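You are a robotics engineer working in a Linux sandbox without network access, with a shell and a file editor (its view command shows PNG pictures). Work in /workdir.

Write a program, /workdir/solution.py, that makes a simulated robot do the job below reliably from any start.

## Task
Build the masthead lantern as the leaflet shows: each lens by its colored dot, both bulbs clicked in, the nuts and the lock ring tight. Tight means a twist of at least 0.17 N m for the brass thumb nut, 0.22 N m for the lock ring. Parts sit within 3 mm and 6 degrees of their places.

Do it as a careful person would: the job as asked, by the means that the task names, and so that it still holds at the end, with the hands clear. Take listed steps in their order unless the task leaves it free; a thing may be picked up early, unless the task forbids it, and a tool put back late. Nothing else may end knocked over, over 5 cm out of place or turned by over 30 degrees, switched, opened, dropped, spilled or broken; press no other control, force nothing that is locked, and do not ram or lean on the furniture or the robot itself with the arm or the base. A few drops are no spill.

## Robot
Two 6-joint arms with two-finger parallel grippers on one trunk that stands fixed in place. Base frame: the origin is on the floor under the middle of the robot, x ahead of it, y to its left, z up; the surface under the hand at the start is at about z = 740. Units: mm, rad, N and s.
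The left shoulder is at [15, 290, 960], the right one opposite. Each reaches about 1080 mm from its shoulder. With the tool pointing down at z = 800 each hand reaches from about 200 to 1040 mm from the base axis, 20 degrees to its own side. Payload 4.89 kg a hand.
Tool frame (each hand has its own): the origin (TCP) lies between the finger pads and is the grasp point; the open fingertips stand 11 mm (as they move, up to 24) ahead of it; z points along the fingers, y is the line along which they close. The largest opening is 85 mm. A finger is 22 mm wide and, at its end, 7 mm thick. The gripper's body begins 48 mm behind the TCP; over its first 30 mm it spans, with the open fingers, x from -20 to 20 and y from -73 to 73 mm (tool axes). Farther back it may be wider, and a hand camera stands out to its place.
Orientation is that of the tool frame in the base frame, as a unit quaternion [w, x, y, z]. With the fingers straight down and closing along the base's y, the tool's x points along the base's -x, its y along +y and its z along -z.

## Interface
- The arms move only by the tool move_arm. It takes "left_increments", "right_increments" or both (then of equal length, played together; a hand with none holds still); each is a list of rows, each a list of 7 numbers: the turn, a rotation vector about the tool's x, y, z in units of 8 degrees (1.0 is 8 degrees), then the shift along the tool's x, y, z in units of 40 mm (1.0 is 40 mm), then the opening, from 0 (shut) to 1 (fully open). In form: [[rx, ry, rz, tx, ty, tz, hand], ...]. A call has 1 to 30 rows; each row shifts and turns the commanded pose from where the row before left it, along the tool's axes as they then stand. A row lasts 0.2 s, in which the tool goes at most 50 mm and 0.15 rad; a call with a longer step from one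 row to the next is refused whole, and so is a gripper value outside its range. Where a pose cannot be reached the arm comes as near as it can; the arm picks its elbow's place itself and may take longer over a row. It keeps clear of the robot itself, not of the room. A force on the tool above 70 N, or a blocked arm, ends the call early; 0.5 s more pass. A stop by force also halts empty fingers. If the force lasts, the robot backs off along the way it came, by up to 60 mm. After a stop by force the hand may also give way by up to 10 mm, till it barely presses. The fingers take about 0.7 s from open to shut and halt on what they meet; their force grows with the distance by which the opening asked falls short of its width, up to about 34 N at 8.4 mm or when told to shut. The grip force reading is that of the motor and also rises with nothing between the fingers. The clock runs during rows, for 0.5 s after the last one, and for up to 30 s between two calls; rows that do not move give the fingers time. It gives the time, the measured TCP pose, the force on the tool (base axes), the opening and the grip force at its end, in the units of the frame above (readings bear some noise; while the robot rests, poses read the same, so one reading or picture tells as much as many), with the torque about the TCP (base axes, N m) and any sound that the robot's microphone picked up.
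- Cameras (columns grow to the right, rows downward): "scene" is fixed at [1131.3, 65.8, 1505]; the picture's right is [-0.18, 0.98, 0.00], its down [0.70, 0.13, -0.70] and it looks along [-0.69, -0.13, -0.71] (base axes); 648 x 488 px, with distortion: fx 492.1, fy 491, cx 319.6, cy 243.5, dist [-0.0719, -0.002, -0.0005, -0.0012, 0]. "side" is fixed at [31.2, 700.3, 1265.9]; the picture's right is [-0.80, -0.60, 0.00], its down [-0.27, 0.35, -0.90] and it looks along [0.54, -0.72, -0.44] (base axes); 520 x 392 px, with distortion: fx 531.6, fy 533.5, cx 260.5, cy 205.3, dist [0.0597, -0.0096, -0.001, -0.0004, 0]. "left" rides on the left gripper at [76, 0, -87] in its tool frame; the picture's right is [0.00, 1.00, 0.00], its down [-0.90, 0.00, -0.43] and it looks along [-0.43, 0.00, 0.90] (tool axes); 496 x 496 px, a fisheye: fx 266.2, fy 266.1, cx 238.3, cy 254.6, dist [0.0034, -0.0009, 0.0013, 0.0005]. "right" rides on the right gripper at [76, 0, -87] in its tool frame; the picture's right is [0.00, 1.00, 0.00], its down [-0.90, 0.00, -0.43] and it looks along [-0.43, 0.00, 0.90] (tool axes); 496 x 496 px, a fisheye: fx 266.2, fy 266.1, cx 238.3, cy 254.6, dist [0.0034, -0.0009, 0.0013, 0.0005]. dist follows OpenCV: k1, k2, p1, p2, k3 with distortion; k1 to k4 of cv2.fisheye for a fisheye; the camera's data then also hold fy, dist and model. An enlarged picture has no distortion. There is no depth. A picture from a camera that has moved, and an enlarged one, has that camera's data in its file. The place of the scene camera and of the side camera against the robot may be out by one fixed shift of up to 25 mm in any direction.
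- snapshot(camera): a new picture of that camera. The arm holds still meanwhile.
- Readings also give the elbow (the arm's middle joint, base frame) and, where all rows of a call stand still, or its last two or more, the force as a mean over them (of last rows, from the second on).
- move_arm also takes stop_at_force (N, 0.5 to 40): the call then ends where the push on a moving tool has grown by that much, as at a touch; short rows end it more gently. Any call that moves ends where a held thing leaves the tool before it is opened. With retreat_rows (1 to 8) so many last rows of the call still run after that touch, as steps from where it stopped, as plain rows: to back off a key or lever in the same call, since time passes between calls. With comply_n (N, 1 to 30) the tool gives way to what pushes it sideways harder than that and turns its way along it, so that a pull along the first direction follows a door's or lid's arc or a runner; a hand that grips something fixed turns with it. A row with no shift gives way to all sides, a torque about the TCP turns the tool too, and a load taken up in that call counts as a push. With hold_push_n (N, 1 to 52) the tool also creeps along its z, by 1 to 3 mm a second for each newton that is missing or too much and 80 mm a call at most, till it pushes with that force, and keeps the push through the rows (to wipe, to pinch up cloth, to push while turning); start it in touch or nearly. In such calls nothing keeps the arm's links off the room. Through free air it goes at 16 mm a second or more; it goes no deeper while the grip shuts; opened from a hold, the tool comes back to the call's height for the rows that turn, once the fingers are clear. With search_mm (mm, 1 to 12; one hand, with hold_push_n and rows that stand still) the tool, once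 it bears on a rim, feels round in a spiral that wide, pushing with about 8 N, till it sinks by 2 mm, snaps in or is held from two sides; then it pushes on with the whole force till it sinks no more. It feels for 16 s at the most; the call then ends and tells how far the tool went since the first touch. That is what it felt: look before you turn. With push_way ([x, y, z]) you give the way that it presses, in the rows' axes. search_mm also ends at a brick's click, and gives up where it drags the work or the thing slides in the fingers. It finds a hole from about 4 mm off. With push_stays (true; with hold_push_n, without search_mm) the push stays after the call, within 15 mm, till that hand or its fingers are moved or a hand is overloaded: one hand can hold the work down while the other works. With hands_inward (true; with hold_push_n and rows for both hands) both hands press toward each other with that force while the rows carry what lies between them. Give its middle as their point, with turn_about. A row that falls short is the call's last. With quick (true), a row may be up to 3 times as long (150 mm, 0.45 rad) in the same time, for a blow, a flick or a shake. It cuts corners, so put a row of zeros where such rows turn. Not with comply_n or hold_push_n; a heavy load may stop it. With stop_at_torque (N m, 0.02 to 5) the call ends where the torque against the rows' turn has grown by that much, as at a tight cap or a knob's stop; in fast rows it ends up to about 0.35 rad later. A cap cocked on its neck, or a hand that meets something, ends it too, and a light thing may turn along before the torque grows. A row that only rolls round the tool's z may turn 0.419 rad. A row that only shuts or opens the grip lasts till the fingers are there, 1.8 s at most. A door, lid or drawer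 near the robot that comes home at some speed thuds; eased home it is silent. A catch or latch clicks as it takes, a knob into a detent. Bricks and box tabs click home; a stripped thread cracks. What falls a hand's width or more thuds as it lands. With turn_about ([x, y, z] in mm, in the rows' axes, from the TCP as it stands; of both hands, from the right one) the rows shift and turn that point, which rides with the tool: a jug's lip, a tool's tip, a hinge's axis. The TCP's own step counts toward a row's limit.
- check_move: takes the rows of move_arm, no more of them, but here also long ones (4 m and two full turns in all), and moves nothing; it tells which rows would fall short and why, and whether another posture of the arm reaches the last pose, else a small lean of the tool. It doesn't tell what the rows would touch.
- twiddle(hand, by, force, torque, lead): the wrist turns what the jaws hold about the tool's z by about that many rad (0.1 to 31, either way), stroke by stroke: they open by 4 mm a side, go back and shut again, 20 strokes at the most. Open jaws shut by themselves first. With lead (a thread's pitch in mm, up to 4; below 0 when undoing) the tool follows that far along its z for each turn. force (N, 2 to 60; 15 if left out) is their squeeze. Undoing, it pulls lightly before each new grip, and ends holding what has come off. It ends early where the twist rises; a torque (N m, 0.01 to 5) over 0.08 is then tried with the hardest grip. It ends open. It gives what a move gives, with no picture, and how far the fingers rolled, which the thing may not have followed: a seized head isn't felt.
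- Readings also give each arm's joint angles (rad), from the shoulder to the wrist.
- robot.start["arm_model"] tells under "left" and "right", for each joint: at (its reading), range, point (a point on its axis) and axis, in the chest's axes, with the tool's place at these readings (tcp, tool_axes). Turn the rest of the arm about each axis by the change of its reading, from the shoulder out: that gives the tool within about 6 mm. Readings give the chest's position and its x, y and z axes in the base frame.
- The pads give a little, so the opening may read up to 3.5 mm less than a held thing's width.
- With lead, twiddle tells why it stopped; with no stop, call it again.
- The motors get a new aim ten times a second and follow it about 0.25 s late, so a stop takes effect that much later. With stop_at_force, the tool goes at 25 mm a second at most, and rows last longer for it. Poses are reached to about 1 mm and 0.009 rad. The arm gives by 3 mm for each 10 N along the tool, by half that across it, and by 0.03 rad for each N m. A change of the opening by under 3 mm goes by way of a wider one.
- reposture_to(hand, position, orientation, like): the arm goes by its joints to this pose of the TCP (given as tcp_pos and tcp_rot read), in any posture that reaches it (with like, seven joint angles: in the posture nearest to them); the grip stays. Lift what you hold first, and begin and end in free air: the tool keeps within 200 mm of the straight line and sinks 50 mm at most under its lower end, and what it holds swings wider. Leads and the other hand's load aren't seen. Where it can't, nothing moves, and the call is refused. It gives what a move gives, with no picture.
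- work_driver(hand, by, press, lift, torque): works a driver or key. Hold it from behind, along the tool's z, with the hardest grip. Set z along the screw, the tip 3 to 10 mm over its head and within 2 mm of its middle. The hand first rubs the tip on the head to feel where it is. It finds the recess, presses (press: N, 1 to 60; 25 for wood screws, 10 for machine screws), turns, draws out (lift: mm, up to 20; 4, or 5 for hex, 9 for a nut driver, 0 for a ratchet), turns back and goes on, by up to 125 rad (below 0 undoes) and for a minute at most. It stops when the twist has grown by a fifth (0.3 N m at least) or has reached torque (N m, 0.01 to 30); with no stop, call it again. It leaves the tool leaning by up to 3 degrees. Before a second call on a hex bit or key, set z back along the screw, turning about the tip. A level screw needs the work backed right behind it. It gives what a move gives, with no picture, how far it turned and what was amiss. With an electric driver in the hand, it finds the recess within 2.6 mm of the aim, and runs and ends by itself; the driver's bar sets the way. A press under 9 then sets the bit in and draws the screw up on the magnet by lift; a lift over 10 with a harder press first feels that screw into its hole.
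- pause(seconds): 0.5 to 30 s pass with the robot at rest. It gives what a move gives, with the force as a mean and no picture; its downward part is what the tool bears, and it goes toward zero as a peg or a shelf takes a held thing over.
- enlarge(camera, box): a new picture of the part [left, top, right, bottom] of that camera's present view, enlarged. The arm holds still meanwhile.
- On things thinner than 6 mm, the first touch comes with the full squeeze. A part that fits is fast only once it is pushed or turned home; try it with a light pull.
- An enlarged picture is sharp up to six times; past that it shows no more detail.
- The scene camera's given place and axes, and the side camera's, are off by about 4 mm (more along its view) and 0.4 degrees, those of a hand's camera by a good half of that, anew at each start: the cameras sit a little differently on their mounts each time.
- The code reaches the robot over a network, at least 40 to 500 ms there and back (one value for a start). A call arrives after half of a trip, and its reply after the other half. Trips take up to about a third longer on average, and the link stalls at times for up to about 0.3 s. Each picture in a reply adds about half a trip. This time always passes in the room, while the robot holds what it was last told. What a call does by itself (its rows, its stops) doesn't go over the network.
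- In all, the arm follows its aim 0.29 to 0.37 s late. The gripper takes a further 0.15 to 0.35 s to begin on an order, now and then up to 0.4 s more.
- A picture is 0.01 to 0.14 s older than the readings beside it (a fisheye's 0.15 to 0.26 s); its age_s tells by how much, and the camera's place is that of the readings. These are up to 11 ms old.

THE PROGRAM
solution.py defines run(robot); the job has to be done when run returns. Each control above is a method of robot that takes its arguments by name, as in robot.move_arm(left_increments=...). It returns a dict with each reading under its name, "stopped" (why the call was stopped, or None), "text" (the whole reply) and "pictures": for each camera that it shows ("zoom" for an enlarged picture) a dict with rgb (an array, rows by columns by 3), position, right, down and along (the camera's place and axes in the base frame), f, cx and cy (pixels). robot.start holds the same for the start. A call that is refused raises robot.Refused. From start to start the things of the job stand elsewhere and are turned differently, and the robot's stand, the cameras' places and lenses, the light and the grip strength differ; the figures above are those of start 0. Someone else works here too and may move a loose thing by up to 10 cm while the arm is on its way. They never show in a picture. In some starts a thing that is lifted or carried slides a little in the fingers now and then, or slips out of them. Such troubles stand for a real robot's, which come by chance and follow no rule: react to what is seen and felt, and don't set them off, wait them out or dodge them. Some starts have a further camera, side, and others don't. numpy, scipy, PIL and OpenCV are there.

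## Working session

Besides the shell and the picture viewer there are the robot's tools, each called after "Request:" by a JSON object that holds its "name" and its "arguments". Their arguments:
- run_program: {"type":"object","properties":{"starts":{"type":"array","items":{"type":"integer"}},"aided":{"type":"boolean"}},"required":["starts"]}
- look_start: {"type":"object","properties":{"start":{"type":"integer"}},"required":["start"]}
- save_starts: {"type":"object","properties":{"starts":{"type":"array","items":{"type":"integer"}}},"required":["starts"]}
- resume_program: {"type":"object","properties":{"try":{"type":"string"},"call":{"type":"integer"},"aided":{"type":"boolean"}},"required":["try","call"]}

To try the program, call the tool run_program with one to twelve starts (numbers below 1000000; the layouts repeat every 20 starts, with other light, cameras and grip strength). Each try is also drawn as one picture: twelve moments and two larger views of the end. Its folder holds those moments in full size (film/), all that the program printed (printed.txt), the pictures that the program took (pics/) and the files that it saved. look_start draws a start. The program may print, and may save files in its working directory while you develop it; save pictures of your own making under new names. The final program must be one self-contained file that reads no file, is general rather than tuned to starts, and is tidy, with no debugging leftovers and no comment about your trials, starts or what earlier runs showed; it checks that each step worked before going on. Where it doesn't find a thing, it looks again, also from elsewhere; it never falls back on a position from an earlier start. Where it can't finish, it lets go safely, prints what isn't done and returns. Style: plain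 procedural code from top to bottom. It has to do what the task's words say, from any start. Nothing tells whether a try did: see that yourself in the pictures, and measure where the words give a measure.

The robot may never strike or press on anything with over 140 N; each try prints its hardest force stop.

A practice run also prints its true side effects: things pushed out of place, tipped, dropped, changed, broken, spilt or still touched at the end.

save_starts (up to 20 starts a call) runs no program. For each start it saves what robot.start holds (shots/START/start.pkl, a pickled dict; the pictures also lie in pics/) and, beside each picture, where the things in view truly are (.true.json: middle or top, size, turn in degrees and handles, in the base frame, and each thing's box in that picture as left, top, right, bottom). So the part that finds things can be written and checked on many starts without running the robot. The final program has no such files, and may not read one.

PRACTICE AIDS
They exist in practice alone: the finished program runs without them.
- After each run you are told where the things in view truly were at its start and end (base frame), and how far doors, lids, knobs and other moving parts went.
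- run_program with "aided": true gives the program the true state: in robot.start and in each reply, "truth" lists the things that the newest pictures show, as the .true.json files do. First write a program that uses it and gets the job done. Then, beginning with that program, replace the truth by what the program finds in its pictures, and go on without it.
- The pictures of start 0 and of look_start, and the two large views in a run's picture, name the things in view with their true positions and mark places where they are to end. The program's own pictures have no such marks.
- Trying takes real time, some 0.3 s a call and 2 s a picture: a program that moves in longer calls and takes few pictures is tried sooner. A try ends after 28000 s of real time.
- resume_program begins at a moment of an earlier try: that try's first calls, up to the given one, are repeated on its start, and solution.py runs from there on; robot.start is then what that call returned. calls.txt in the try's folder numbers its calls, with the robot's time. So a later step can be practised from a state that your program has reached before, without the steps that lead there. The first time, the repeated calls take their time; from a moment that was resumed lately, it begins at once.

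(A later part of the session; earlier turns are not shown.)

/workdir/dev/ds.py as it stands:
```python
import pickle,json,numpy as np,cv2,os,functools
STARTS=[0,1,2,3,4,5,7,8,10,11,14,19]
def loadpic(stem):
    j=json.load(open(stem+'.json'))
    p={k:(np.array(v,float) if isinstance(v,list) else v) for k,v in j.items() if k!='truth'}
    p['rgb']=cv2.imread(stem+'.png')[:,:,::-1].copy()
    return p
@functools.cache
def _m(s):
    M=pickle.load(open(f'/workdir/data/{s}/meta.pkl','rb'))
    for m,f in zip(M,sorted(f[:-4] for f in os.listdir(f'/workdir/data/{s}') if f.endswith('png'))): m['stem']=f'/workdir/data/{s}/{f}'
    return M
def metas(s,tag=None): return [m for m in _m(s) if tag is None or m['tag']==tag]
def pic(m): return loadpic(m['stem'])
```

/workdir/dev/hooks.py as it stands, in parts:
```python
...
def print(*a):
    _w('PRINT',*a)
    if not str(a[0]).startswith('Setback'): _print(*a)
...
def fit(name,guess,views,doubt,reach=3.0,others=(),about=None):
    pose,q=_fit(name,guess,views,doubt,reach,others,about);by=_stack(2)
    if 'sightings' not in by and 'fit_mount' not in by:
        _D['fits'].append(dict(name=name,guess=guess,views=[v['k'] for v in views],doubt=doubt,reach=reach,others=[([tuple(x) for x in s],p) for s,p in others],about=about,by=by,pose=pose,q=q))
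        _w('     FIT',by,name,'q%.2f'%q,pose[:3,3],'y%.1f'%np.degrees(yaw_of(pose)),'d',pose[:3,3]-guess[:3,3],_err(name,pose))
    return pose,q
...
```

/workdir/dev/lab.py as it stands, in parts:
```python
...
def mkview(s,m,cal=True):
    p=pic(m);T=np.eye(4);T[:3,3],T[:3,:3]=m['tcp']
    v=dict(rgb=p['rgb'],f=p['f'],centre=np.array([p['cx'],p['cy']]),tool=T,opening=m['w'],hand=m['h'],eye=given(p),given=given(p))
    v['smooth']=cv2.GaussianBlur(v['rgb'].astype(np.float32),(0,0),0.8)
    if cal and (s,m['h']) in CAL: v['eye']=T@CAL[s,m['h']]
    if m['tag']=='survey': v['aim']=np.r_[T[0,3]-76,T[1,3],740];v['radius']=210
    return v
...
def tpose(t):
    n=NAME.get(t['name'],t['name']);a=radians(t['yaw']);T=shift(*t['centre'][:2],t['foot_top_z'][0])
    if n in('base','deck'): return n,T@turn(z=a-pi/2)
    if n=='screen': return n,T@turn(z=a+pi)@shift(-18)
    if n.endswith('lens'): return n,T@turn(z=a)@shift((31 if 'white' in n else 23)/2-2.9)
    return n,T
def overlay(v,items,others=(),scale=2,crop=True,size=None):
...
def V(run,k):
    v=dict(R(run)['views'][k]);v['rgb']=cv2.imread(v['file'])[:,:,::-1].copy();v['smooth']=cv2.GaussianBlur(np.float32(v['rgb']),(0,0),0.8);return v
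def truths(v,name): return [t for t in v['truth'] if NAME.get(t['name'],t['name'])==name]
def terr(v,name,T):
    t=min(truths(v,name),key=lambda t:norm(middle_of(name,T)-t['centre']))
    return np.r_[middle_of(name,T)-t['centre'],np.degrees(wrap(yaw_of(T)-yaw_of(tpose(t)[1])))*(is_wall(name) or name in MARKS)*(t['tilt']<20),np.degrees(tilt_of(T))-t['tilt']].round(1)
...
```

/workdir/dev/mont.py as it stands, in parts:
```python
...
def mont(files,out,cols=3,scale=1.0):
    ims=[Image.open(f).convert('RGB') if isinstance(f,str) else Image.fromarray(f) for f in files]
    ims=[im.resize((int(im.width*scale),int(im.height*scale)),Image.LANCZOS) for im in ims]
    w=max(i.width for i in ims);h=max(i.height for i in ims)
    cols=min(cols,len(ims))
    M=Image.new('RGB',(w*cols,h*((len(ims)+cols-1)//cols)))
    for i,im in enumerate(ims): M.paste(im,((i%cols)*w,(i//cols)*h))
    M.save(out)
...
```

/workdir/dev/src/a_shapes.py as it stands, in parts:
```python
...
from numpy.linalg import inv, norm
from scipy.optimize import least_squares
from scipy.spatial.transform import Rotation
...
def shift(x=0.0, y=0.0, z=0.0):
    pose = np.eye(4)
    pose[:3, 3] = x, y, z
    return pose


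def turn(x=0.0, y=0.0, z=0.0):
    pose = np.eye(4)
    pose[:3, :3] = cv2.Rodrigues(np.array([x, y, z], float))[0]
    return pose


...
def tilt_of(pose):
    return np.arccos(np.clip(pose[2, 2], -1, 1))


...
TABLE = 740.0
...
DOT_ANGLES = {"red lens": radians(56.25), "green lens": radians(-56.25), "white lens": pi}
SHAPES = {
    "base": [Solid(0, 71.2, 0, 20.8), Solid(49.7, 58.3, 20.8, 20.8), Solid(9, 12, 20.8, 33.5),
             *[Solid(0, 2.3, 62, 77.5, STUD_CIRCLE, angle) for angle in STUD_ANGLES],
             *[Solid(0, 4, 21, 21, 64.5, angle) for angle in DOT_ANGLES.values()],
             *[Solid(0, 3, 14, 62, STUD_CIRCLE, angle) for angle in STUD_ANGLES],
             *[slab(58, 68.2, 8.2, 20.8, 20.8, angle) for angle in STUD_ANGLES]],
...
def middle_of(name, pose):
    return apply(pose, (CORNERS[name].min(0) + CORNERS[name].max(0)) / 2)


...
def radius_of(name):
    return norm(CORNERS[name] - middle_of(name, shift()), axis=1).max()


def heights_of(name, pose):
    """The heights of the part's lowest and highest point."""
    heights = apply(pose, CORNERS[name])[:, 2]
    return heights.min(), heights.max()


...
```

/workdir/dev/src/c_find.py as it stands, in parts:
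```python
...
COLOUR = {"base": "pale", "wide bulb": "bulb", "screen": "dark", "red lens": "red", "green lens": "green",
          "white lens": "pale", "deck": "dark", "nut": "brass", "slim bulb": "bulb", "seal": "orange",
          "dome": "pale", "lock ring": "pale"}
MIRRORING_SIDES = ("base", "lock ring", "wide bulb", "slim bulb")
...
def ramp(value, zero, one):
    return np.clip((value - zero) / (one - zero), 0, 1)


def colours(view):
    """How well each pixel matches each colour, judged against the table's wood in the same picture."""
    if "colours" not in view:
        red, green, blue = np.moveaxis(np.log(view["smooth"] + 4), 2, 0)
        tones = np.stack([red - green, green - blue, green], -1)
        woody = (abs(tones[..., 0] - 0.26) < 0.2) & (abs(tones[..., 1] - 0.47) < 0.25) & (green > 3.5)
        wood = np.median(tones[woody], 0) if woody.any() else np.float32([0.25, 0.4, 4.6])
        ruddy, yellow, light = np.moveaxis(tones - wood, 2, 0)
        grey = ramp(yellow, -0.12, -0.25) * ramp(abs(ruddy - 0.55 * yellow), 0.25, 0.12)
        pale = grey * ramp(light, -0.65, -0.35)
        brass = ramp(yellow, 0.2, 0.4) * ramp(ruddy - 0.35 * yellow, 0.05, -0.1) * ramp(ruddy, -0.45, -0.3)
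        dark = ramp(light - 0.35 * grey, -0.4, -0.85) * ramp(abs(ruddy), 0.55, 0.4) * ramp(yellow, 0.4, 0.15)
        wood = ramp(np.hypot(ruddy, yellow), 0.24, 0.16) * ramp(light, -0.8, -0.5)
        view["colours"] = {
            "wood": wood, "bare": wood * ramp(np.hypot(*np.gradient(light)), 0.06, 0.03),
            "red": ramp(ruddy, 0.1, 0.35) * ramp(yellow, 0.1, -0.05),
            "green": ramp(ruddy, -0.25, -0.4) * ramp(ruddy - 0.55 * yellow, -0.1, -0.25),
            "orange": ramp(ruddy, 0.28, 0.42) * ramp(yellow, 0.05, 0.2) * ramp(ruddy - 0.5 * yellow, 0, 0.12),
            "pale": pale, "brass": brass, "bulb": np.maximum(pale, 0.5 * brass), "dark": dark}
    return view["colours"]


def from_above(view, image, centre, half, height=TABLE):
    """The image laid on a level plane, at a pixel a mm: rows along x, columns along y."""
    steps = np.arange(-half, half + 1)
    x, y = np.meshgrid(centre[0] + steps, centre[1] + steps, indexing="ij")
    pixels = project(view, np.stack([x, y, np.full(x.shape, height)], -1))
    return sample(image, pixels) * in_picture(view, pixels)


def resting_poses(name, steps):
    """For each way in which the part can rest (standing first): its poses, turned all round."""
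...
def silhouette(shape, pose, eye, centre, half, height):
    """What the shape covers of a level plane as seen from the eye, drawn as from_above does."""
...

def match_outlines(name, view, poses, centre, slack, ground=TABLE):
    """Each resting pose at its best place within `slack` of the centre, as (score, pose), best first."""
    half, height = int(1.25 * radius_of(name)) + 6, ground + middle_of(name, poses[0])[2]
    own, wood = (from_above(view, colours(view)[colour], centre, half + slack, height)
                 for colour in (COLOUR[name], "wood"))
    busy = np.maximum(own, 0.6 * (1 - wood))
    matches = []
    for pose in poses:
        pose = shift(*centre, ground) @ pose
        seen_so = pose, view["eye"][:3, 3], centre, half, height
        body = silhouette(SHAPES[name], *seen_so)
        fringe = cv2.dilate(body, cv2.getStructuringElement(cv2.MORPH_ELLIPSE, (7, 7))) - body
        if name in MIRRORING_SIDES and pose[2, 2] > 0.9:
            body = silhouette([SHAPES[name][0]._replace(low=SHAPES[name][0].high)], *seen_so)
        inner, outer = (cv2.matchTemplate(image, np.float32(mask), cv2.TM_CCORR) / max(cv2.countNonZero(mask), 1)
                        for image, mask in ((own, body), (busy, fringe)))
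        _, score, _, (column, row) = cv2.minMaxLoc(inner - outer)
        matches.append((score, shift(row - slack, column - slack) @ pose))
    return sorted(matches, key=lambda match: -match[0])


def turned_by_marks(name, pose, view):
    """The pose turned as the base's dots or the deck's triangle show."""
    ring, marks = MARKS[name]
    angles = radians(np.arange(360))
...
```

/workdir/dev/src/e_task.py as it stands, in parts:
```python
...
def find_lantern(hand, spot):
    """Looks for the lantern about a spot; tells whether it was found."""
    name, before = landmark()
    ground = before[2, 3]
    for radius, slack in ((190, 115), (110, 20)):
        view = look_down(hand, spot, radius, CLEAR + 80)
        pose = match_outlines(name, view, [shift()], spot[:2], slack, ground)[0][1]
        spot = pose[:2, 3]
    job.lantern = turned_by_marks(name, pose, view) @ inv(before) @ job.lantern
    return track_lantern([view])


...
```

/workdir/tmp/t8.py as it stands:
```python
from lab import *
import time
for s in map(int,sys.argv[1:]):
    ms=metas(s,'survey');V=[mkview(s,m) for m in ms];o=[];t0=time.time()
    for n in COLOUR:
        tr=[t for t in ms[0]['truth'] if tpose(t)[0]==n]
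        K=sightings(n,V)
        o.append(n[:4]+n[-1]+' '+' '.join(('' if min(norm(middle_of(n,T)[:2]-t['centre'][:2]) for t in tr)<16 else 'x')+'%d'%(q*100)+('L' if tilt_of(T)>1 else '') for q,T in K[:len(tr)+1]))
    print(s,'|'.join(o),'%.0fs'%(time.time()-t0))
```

View /workdir/tmp/a.png

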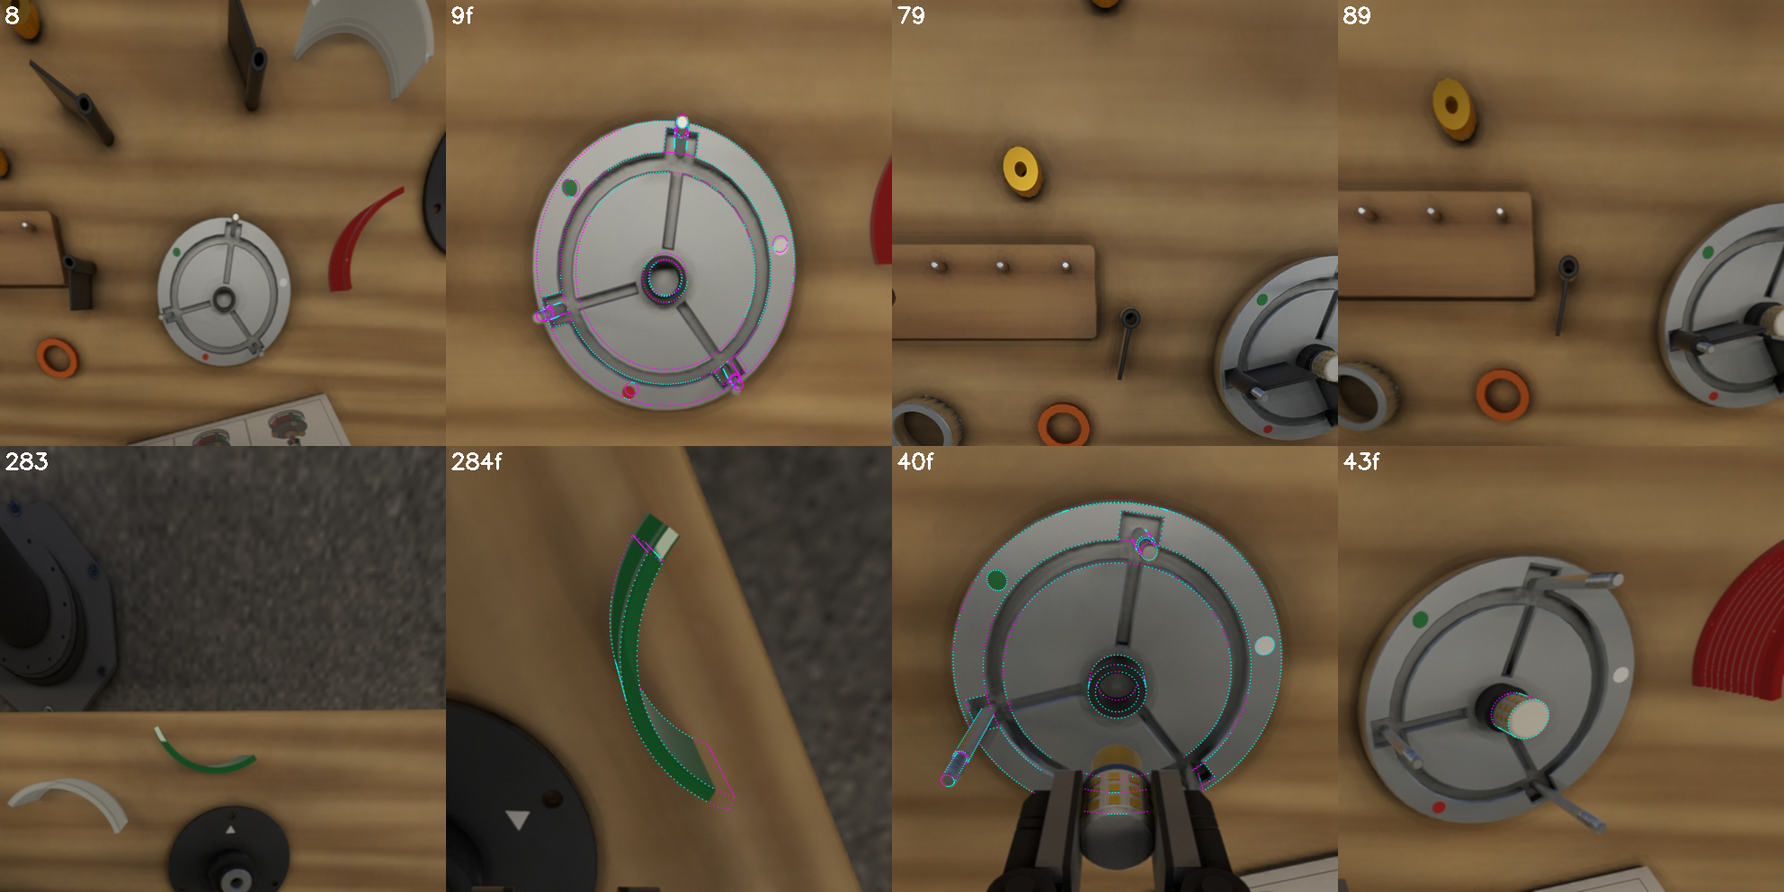

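```bash
cd /workdir && cat > ed.py <<'E'
def sub(f,*pairs):
    import glob
    p=glob.glob(f'/workdir/dev/src/{f}*.py')[0] if len(f)==1 else f;s=open(p).read()
    for a,b in zip(pairs[::2],pairs[1::2]):
        assert s.count(a)==1,(s.count(a),a);s=s.replace(a,b)
    open(p,'w').write(s)
def fun(f,name,new):
    import glob,re
    p=glob.glob(f'/workdir/dev/src/{f}*.py')[0];s=open(p).read()
    m=re.search(r'^def '+name+r'\(.*?(?=^\S|\Z)',s,re.S|re.M);assert m,name
    i=m.start();j=re.search(r'\n(?=\S)|\Z',s[i:]).end()+i
    s=s[:i]+(new.strip('\n')+('\n\n\n' if j<len(s) or f!='e' else '\n') if new else '')+s[j:]
    open(p,'w').write(s)
E
mv ed.py dev/ed.py; ./py - <<'E'
from ed import *
fun('c','match_outlines','''
def match_outlines(name, view, poses, centre, slack, ground=TABLE):
    """Each resting pose at its best place within `slack` of the centre, as (score, pose), best first."""
    half, height = int(1.25 * radius_of(name)) + 6, ground + middle_of(name, poses[0])[2]
    own, wood, bare = (from_above(view, colours(view)[colour], centre, half + slack, height)
                       for colour in (COLOUR[name], "wood", "bare"))
    busy = np.maximum(own, 0.6 * (1 - wood))
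    shows_top = name in MIRRORING_SIDES and tilt_of(poses[0]) < 0.5
    if name in MIRRORING_SIDES and not shows_top:
        own = np.maximum(own, 0.8 * (1 - bare))
    matches = []
    for pose in poses:
        pose = shift(*centre, ground) @ pose
        seen_so = pose, view["eye"][:3, 3], centre, half, height
        body = silhouette(SHAPES[name], *seen_so)
        fringe = cv2.dilate(body, cv2.getStructuringElement(cv2.MORPH_ELLIPSE, (7, 7))) - body
        if shows_top:
            body = silhouette([SHAPES[name][0]._replace(low=SHAPES[name][0].high)], *seen_so)
        inner, outer = (cv2.matchTemplate(image, np.float32(mask), cv2.TM_CCORR) / max(cv2.countNonZero(mask), 1)
                        for image, mask in ((own, body), (busy, fringe)))
        _, score, _, (column, row) = cv2.minMaxLoc(inner - outer)
        matches.append((score, shift(row - slack, column - slack) @ pose))
    return best_first(matches)
''')
fun('c','sightings','''
def patches(name, view):
    """The middles of the patches of the part's colour that lie on the table."""
    table = np.zeros(view["rgb"].shape[:2], np.float32)
    plain = cv2.findNonZero(cv2.erode(np.uint8(colours(view)["wood"] > 0.9), np.ones((7, 7))))
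    if plain is not None:
        cv2.fillConvexPoly(table, cv2.convexHull(plain), 1)
    size, half = int(1.4 * radius_of(name)), int(1.1 * view["radius"])
    own, wood = (from_above(view, colours(view)[colour] * table, view["aim"], half, TABLE + 15)
                 for colour in (COLOUR[name], "wood"))
    crowd = cv2.GaussianBlur(own, (0, 0), size / 4) * ramp(cv2.blur(wood, (2 * size, 2 * size)), 0.3, 0.7)
    for _ in range(16):
        _, peak, _, (column, row) = cv2.minMaxLoc(crowd)
        if peak < 0.06:
            return
        cv2.circle(crowd, (column, row), int(0.65 * size) + 3, 0, -1)
        yield view["aim"][:2] + [row - half, column - half]


def sightings(name, views):
    """Places where the part may be, as (score, pose), best first."""
    rests, slack = resting_poses(name, 16), int(0.7 * radius_of(name)) + 4
    rough = [(*match, view) for view in views for centre in patches(name, view) for poses in rests
             for match in match_outlines(name, view, poses, centre, slack)[:3] if match[0] > 0.15]
    checked, kept = [], []
    for _, pose, view in best_first(rough)[:10 + 4 * len(views)]:
        centre = middle_of(name, pose)[:2]
        turned = [turn(z=angle) @ shift(*-centre, -TABLE) @ pose for angle in radians(np.arange(-12, 13, 3))]
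        score, pose = match_outlines(name, view, turned, centre, 14)[0]
        pose, shown = fit(name, pose, [view], [0, 0, 0.1, 3, 3, 0], 3.5)
        checked.append((score * (shown + 0.1), pose))
    for score, pose in best_first(checked):
        if score > 0.1 and all(norm((middle_of(name, pose) - middle_of(name, other))[:2]) > 18 for _, other in kept):
            kept.append((score, pose))
    return kept
''')
sub('c','''def colours(view):''','''def best_first(matches):
    return sorted(matches, key=lambda match: -match[0])


def colours(view):''')
E
cat > tmp/u6.py <<'E'
from lab import *
import time
run='015_start21'
for k,n in [(44,'screen'),(45,'screen'),(46,'screen'),(47,'screen'),(48,'screen'),(79,'screen'),(89,'screen'),(283,'green lens'),(283,'white lens'),(34,'wide bulb'),(34,'slim bulb'),(34,'nut')]:
    v=V(run,k);t0=time.time();K=sightings(n,[v]);print(k,n,'%.1fs'%(time.time()-t0),*[f'{q:.2f} {terr(v,n,T)}' for q,T in K[:3]])
E
./py tmp/u6.py; ./py tmp/t8.py 11 4 & ./py tmp/t8.py 19 8; wait
```

```text
44 screen 1.4s 0.32 [ 5.3 -2.5 -0.  17.8  0. ] 0.21 [26.1  7.5 -0.  97.6  0. ]
45 screen 1.5s 0.53 [ 0.4 -0.2 -0.  -0.5  0. ] 0.33 [ 3.2 -5.4  0.  -3.6  0. ] 0.11 [-74.8 -72.8  -0.  -78.9   0. ]
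46 screen 1.1s 0.62 [ 0.6 -0.7 -0.   0.7  0. ]
47 screen 1.4s 0.32 [ 2.2 -4.1  0.  -7.1  0. ]
48 screen 1.1s 0.63 [ 0.1 -0.7 -0.   0.6  0. ]
79 screen 1.1s 0.33 [-0.   0.2 -0.  -0.8  0. ] 0.17 [ -33.1   -3.4    0.  -143.     0. ] 0.12 [-15.  -12.4   0.  -74.7   0. ]
89 screen 1.3s 0.50 [ 0.1 -0.5  0.   0.4  0. ] 0.18 [ -35.3   -0.6    0.  -158.2    0. ] 0.14 [-13.5 -14.7   0.  -65.7   0. ]
283 green lens 0.5s 0.63 [ 1.   0.4 -0.2  0.4  0. ] 0.31 [ -8.8 -17.4  -0.2 -26.9   0. ]
283 white lens 0.8s 0.77 [ 0.6  0.1 -0.2 -0.1  0. ] 0.42 [  9.8  16.5  -0.2 -27.2   0. ] 0.28 [ -0.3 -19.7  -0.2  27.9   0. ]
34 wide bulb 0.4s 0.94 [-0.1 -0.1 -1.1  0.   0. ] 0.20 [99.7 23.9 -8.6  0.  90. ] 0.16 [16.9 75.7 -1.1 -0.   0. ]
34 slim bulb 0.4s 0.29 [-134.5  149.4   -1.2   -0.     0. ] 0.18 [-109.6  232.9  -11.    -0.    90. ] 0.15 [-33.4 173.9 -11.   -0.   90. ]
34 nut 0.5s 0.65 [-0.1 -0.3 -0.   0.   0. ] 0.53 [-0.   0.1  0.  -0.   0. ]
11 basee 52|wideb x29 x29|scren 32 31 24 x18|red s 65 x29|grees 52 x26|whits 80 x49|deckk 38|nutt 53 46|slimb 53 x36|seall 50|domee 53 x18L|lockg 43 x14L 46s
4 basee 41|wideb 45 x27|scren 60 54 39L|red s 61 x33|grees 75 x25|whits 76 x15|deckk 35|nutt 57 55 51|slimb 55 x39|seall 51|domee 66 x17L|lockg 39 x22L 49s
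19 basee 32|wideb 48 x25|scren 57 54 51L x14|red s 72 x23|grees 51 x15|whits 66 x25|deckk 54|nutt 51 50 48|slimb 41 x38|seall 63|domee 61|lockg 43 x15L 48s
8 basee 43|wideb 70 x23L|scren 52 41 37|red s 62 x41|grees 88 x35|whits 65 x40|deckk 52|nutt 57 57 56|slimb 42 x33|seall 65|domee 62|lockg 37 x30L 51s
```

```bash
cd /workdir && cat > tmp/u7.py <<'E'
from lab import *
run='015_start21';ims=[]
for k,n in [(44,'screen'),(45,'screen'),(47,'screen'),(79,'screen')]:
    v=V(run,k);c=v['aim']
    t=min(truths(v,n),key=lambda t:norm(c[:2]-t['centre'][:2]));T=tpose(t)[1]
    T2,q=fit(n,T,[v],[0,0,.1,3,3,0],2);ce=middle_of(n,T2)[:2]
    print(k,q,match_outlines(n,v,[shift(*-ce,-740)@T2],ce,1)[0][0])
    row=[np.dstack([from_above(v,np.float32(v['rgb'][...,i]),c,45,764) for i in range(3)])]+[np.dstack([from_above(v,colours(v)[x],c,45,764)*255]*3) for x in('dark','wood','bare')]
    row.append(np.dstack([silhouette(SHAPES[n],T2,v['eye'][:3,3],c[:2],45,764)*255]*3))
    ims+=[cv2.resize(np.uint8(r),(273,273),interpolation=cv2.INTER_NEAREST) for r in row]+[overlay(v,[(n,T2)],(),4,True,273)]
mont(ims,'tmp/a.png',6,1)
E
./py tmp/u7.py
```

```text
44 0.7430837408797314 0.6280832290649414
45 0.7945403167705533 0.5704299807548523
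47 0.7154974490707926 0.6607480049133301
79 0.6644809298112462 0.4744422137737274
```

View /workdir/tmp/a.png

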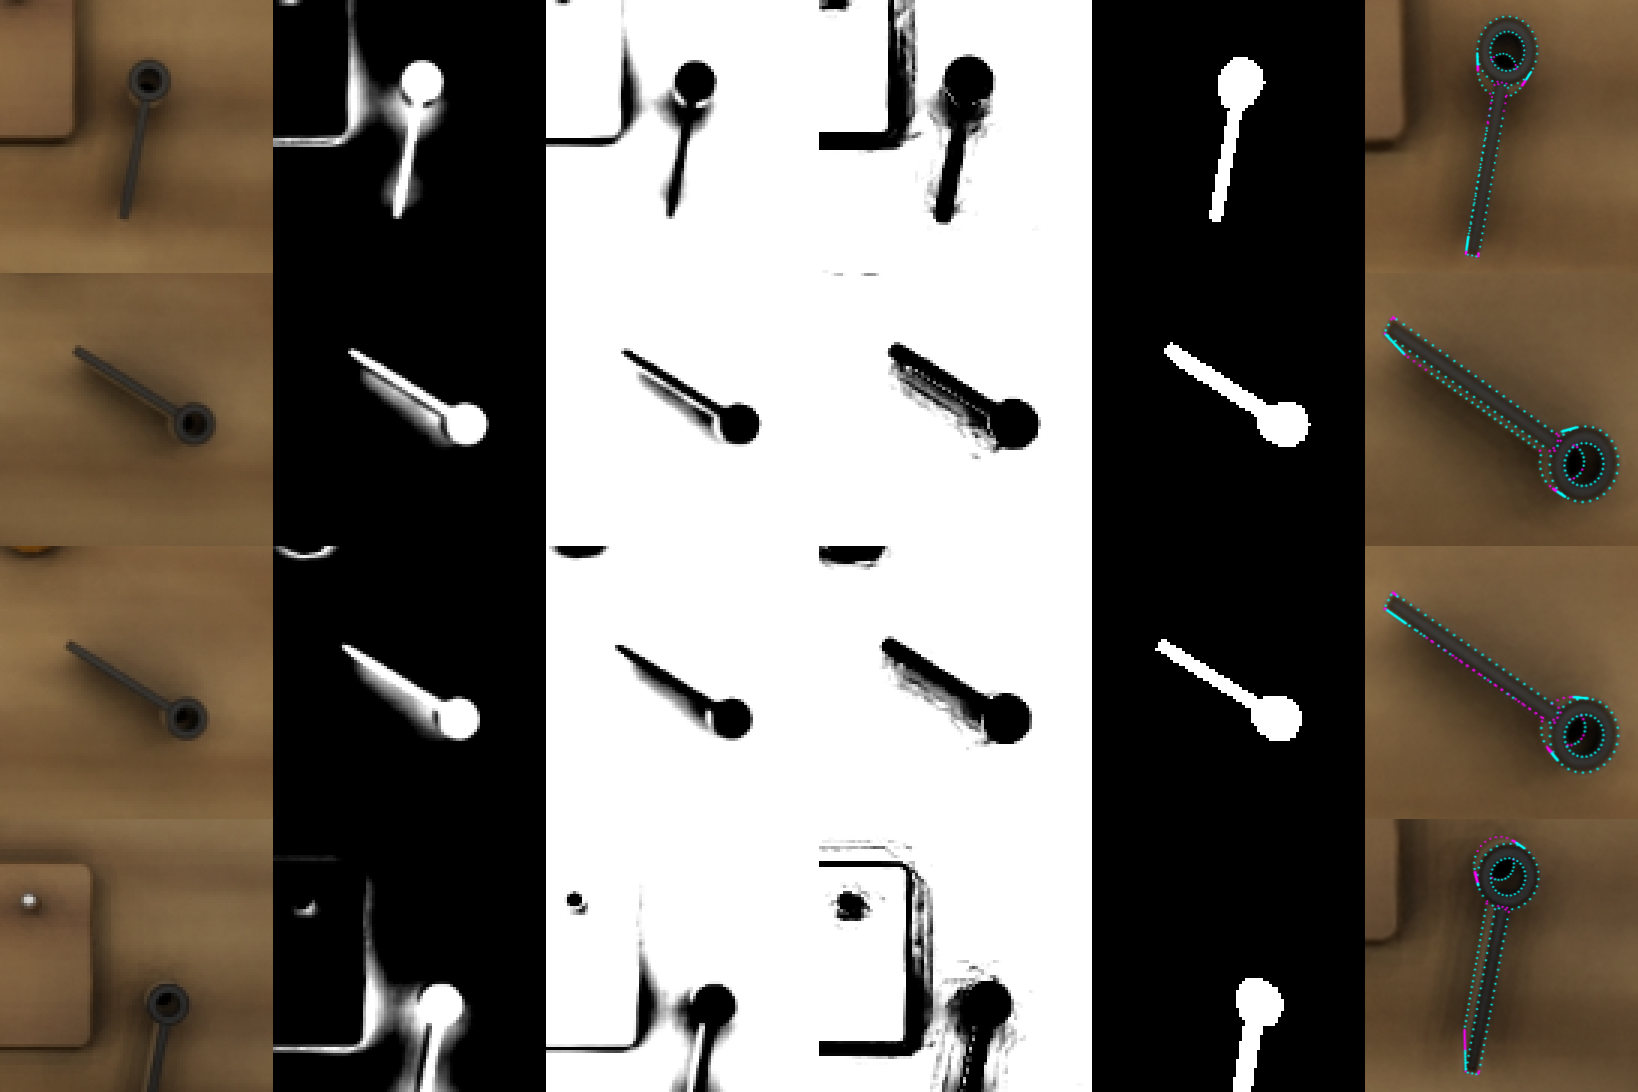

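```bash
cd /workdir && cat > tmp/u8.py <<'E'
from lab import *
run='015_start21'
for k,n in [(44,'screen'),(47,'screen')]:
    v=V(run,k);rests=resting_poses(n,16);slack=int(0.7*radius_of(n))+4
    for c in patches(n,v):
        print(k,c-v['aim'][:2],[[round(m[0],2) for m in match_outlines(n,v,p,c,slack)[:3]] for p in rests],terr(v,n,match_outlines(n,v,rests[0],c,slack)[0][1]))
E
./py tmp/u8.py
```

```text
44 [-147.   29.] [[0.48, 0.47, 0.42], [0.39, 0.38, 0.38]] [ 8.5 -2.7  0.  32.   0. ]
44 [-114.   38.] [[0.48, 0.46, 0.43], [0.4, 0.38, 0.38]] [ 5.5 -0.7  0.   9.5  0. ]
44 [-12.  -1.] [[0.36, 0.34, 0.33], [0.23, 0.23, 0.23]] [ 0.5 10.3  0.  33.5  0. ]
44 [  80. -147.] [[0.19, 0.18, 0.16], [0.19, 0.17, 0.16]] [  76.5 -166.7    0.    11.     0. ]
44 [-125.    3.] [[0.45, 0.43, 0.42], [0.39, 0.38, 0.38]] [ 5.5 -0.7  0.   9.5  0. ]
44 [-146.   63.] [[0.29, 0.29, 0.27], [0.37, 0.37, 0.37]] [9.5 9.3 0.  9.5 0. ]
44 [ 82. -56.] [[0.0, 0.0, 0.0], [0.1, 0.09, 0.09]] [ 84.5 -54.7   0.   78.5   0. ]
44 [36. 74.] [[0.11, 0.08, 0.07], [0.03, 0.02, 0.0]] [27.5 64.3  0.  33.5  0. ]
44 [22. -3.] [[0.33, 0.32, 0.28], [0.23, 0.23, 0.23]] [-3.5 11.3  0.  33.5  0. ]
44 [  0. -33.] [[0.31, 0.29, 0.27], [0.24, 0.23, 0.23]] [-19.5 -13.7   0.  -79.    0. ]
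44 [   2. -147.] [[0.21, 0.18, 0.07], [0.04, 0.04, 0.04]] [   0.5 -119.7    0.   -79.     0. ]
44 [63. 95.] [[0.06, 0.05, 0.03], [0.0, 0.0, 0.0]] [  40.5   68.3    0.  -146.5    0. ]
44 [-6. 73.] [[0.07, 0.07, 0.04], [0.02, 0.01, 0.01]] [  20.5   62.3    0.  -169.     0. ]
44 [   1. -113.] [[0.24, 0.22, 0.08], [0.04, 0.04, 0.04]] [   0.5 -119.7    0.   -79.     0. ]
44 [  2. -79.] [[0.24, 0.21, 0.07], [0.04, 0.03, 0.03]] [   0.5 -107.7    0.   -79.     0. ]
44 [-34. -27.] [[0.37, 0.29, 0.29], [0.23, 0.23, 0.23]] [ -7.5 -12.7   0.  -56.5   0. ]
47 [-31. 147.] [[0.57, 0.55, 0.45], [0.45, 0.44, 0.43]] [  2.4  -5.9   0.  172.5   0. ]
47 [103. -33.] [[0.35, 0.32, 0.31], [0.25, 0.24, 0.24]] [-28.6  -0.9   0.  101.    0. ]
47 [9. 9.] [[0.41, 0.41, 0.38], [0.19, 0.18, 0.18]] [ 9.4 -4.9  0.  32.   0. ]
47 [  67. -106.] [[0.25, 0.24, 0.19], [0.12, 0.12, 0.12]] [-77.6 -52.9   0.  -79.    0. ]
47 [-45. 116.] [[0.55, 0.51, 0.46], [0.45, 0.43, 0.43]] [  1.4  -4.9   0.  172.5   0. ]
47 [ 66. -72.] [[0.25, 0.25, 0.19], [0.13, 0.13, 0.12]] [-77.6 -50.9   0.  -79.    0. ]
47 [  3. 146.] [[0.53, 0.5, 0.43], [0.39, 0.37, 0.36]] [  2.4  -5.9   0.  172.5   0. ]
47 [  66. -140.] [[0.22, 0.2, 0.14], [0.12, 0.12, 0.12]] [-75.6 -86.9   0.  -79.    0. ]
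47 [-65. 146.] [[0.27, 0.24, 0.21], [0.34, 0.3, 0.29]] [ -9.6 -11.9   0.   -7.5   0. ]
47 [ 69. -38.] [[0.31, 0.23, 0.23], [0.13, 0.12, 0.12]] [ -47.6  -13.9    0.  -169.     0. ]
47 [112.   0.] [[0.34, 0.32, 0.31], [0.25, 0.24, 0.23]] [-29.6   1.1   0.  101.    0. ]
47 [ 79. 142.] [[0.0, 0.0, 0.0], [-0.01, -0.01, -0.02]] [ 79.4 -19.9   0.   60.    0. ]
47 [77. 92.] [[0.06, 0.05, 0.03], [0.03, 0.03, 0.03]] [  68.4   74.1    0.  -125.5    0. ]
47 [ -9. -20.] [[0.4, 0.33, 0.31], [0.19, 0.19, 0.18]] [3.4 1.1 0.  9.5 0. ]
47 [-11. 115.] [[0.51, 0.49, 0.45], [0.45, 0.43, 0.43]] [  2.4  -5.9   0.  172.5   0. ]
47 [105.  53.] [[0.07, 0.05, 0.05], [0.02, 0.01, 0.01]] [ -52.6   60.1    0.  -146.5    0. ]
```

```bash
cd /workdir && ./py - <<'E'
from ed import *
sub('a','from scipy.optimize','from scipy.fft import fft2, ifft2, next_fast_len\nfrom scipy.optimize')
fun('c','match_outlines','''
def match_outline(name, view, poses, centre, slack, ground=TABLE):
    """The best of the resting poses at its best place within `slack` of the centre, as (score, pose)."""
    half, height = int(1.25 * radius_of(name)) + 6, ground + middle_of(name, poses[0])[2]
    own, wood, bare = (from_above(view, colours(view)[colour], centre, half + slack, height)
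                       for colour in (COLOUR[name], "wood", "bare"))
    busy = np.maximum(own, 0.6 * (1 - wood))
    shows_top = name in MIRRORING_SIDES and tilt_of(poses[0]) < 0.5
    if name in MIRRORING_SIDES and not shows_top:
        own = np.maximum(own, 0.8 * (1 - bare))
    # One complex correlation gives the own colour within the outline less the clutter just outside it.
    size = [next_fast_len(len(own))] * 2
    spectrum, matches = fft2(np.complex64(own + 1j * busy), size), []
    for pose in poses:
        pose = shift(*centre, ground) @ pose
        seen_so = pose, view["eye"][:3, 3], centre, half, height
        body = silhouette(SHAPES[name], *seen_so)
        fringe = cv2.dilate(body, cv2.getStructuringElement(cv2.MORPH_ELLIPSE, (7, 7))) - body
        if shows_top:
            body = silhouette([SHAPES[name][0]._replace(low=SHAPES[name][0].high)], *seen_so)
        pattern = body * np.complex64(1 / (body.sum() + 1)) - fringe * np.complex64(1j / (fringe.sum() + 1))
        scores = ifft2(spectrum * fft2(pattern, size).conj()).real[:2 * slack + 1, :2 * slack + 1]
        row, column = np.unravel_index(scores.argmax(), scores.shape)
        matches.append((scores.max(), shift(row - slack, column - slack) @ pose))
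    return best_first(matches)[0]
''')
fun('c','sightings','''
def distinct(name, matches):
    """The matches (score, pose), best first, without those that lie on a better one."""
    kept = []
    for score, pose in best_first(matches):
        gaps = [norm((middle_of(name, pose) - middle_of(name, other))[:2]) for _, other in kept]
        if score > 0.12 and min(gaps, default=np.inf) > 12 + 0.3 * radius_of(name):
            kept.append((score, pose))
    return kept


def sightings(name, views):
    """Places where the part may be, as (score, pose), best first."""
    size, rough, checked = radius_of(name), [], []
    for view in views:
        centres = list(patches(name, view))
        for poses in resting_poses(name):
            matches = [match_outline(name, view, poses[::4], centre, int(0.7 * size)) for centre in centres]
            rough += [(*match, view, poses) for match in distinct(name, matches)]
    for _, pose, view, poses in best_first(rough)[:7 + 3 * len(views)]:
        for tried, slack in ((poses[::2], int(0.4 * size)), (poses, 5)):
            score, pose = match_outline(name, view, tried, middle_of(name, pose)[:2], slack)
        pose, shown = fit(name, pose, [view], [0, 0, 0.1, 3, 3, 0], 3.5)
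        checked.append((score * (shown + 0.1), pose))
    return distinct(name, checked)
''')
fun('c','resting_poses','''
@cache
def resting_poses(name):
    """For each way in which the part can rest (standing first): its poses, turned all round."""
    standing = [turn(z=angle) for angle in np.linspace(0, 2 * pi, 64, endpoint=False)]
    if name == "screen":
        rests = [standing, [pose @ turn(y=0.12) @ turn(x=pi / 2) for pose in standing]]
    elif name in DOT_ANGLES:
        rests = [standing] + [[pose @ turn(y=side) for pose in standing[:32]] for side in (pi / 2, -pi / 2)]
    elif name in ("base", "deck", "seal"):
        rests = [standing[:1]]
    else:
        rests = [standing[:1], [pose @ turn(y=pi / 2) for pose in standing]]
    return [[shift(*-middle_of(name, pose)[:2], -heights_of(name, pose)[0]) @ pose for pose in poses]
            for poses in rests]
''')
sub('e','match_outlines(name, view, [shift()], spot[:2], slack, ground)[0][1]','match_outline(name, view, [shift()], spot[:2], slack, ground)[1]')
E
./py tmp/u6.py; ./py tmp/t8.py 11 4 & ./py tmp/t8.py 19 8; wait
cat > tmp/u9.py <<'E'
from lab import *
n='wide bulb';ims=[]
for m in [m for m in metas(11,'pick') if 'wide' in m['truth'][m['i']]['name']]+[metas(11,'survey')[i] for i in(5,6)]:
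    v=mkview(11,m)
    sc,T=match_outline(n,v,resting_poses(n)[1],np.array([601.,-230]),6)
    for G in (T,T@shift(z=35)@turn(x=pi)):
        T2,q=fit(n,G,[v],[0,0,.1,3,3,0],3.5);print(sc,q,middle_of(n,T2),T2[:3,2]);ims.append(overlay(v,[(n,T2)],(),4,True,300))
mont(ims,'tmp/a.png',6)
E
./py tmp/u9.py
```

```text
44 screen 0.7s 0.53 [-0.4 -0.3  0.   0.3  0. ] 0.32 [ 5.4 -2.5 -0.  18.3  0. ]
45 screen 0.7s 0.49 [ 0.4 -0.2 -0.  -0.5  0. ] 0.18 [   2.9   -6.8   -0.  -168.2    0. ]
46 screen 0.5s 0.61 [ 0.6 -0.7 -0.   0.7  0. ] 0.45 [ 0.7  0.2 -0.  -0.3  0. ]
47 screen 0.7s 0.51 [ 0.1 -0.  -0.  -0.1  0. ] 0.23 [  2.7  -5.5  -0.  175.7   0. ]
48 screen 0.4s 0.63 [ 0.1 -0.7 -0.   0.6  0. ] 0.48 [ 0.3  0.3  0.  -0.2  0. ]
79 screen 0.3s 0.38 [-0.3 -0.2 -0.   0.9  0. ]
89 screen 0.5s 0.51 [ 0.1 -0.5  0.   0.4  0. ] 0.13 [   1.  -120.5   -0.   -79.3    0. ]
283 green lens 0.2s 0.61 [ 1.   0.4 -0.2  0.4  0. ]
283 white lens 0.3s 0.76 [ 0.6  0.2 -0.2 -0.1  0. ]
34 wide bulb 0.2s 0.93 [-0.1 -0.1 -1.1  0.   0. ] 0.19 [99.6 23.8 -8.6  0.  90. ] 0.16 [16.9 75.7 -1.1 -0.   0. ]
34 slim bulb 0.2s 0.28 [-134.5  149.5   -1.2    0.     0. ] 0.17 [-33.5 173.5 -11.   -0.   90. ] 0.12 [-67.7  67.  -11.   -0.   90. ]
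34 nut 0.2s 0.63 [-0.1 -0.3 -0.   0.   0. ] 0.52 [-0.   0.1  0.  -0.   0. ]
11 basee 42|wideb 31L x29|scren 32 24 23 x18|red s 66|grees 52|whits 77 x34L|deckk 33|nutt 53 46 44|slimb 53 x34|seall 49|domee 52 x17L|lockg x22L x16L 24s
4 basee 40|wideb 45 x29L|scren 60 54 34L x21|red s 59|grees 74|whits 76 x20L|deckk 31|nutt 53 53 51|slimb 54 x39|seall 51|domee 65 x18L|lockg 39 x25L 24s
19 basee 31|wideb 47 x25|scren 58 53 50L x18|red s 71|grees 52|whits 64 x21L|deckk 54|nutt 50 49 48|slimb 40 x37|seall 62|domee 60 x12L|lockg 42 x18L 24s
8 basee 42|wideb 68 x22L|scren 51 41 40 x19L|red s 62|grees 88|whits 66 x25L|deckk 52|nutt 57 57 55|slimb 42 x34|seall 64|domee 61 x21L|lockg 36 x29L 25s
0.72236174 0.8281523476652422 [ 600.56 -229.32  749.45] [ 0.97 -0.24 -0.  ]
0.72236174 0.5323719354552707 [ 601.66 -229.65  749.45] [-0.93  0.37 -0.  ]
0.64683616 0.2881203219242994 [ 599.96 -231.28  749.45] [ 0.99 -0.13  0.  ]
0.64683616 0.24254123420715185 [ 599.19 -227.46  749.45] [-0.97  0.23  0.  ]
0.6344893 0.23614527548800263 [ 598.86 -230.26  749.45] [-0.89  0.45  0.  ]
0.6344893 0.3214136549955755 [ 600.5  -229.02  749.45] [ 0.88 -0.48  0.  ]
```

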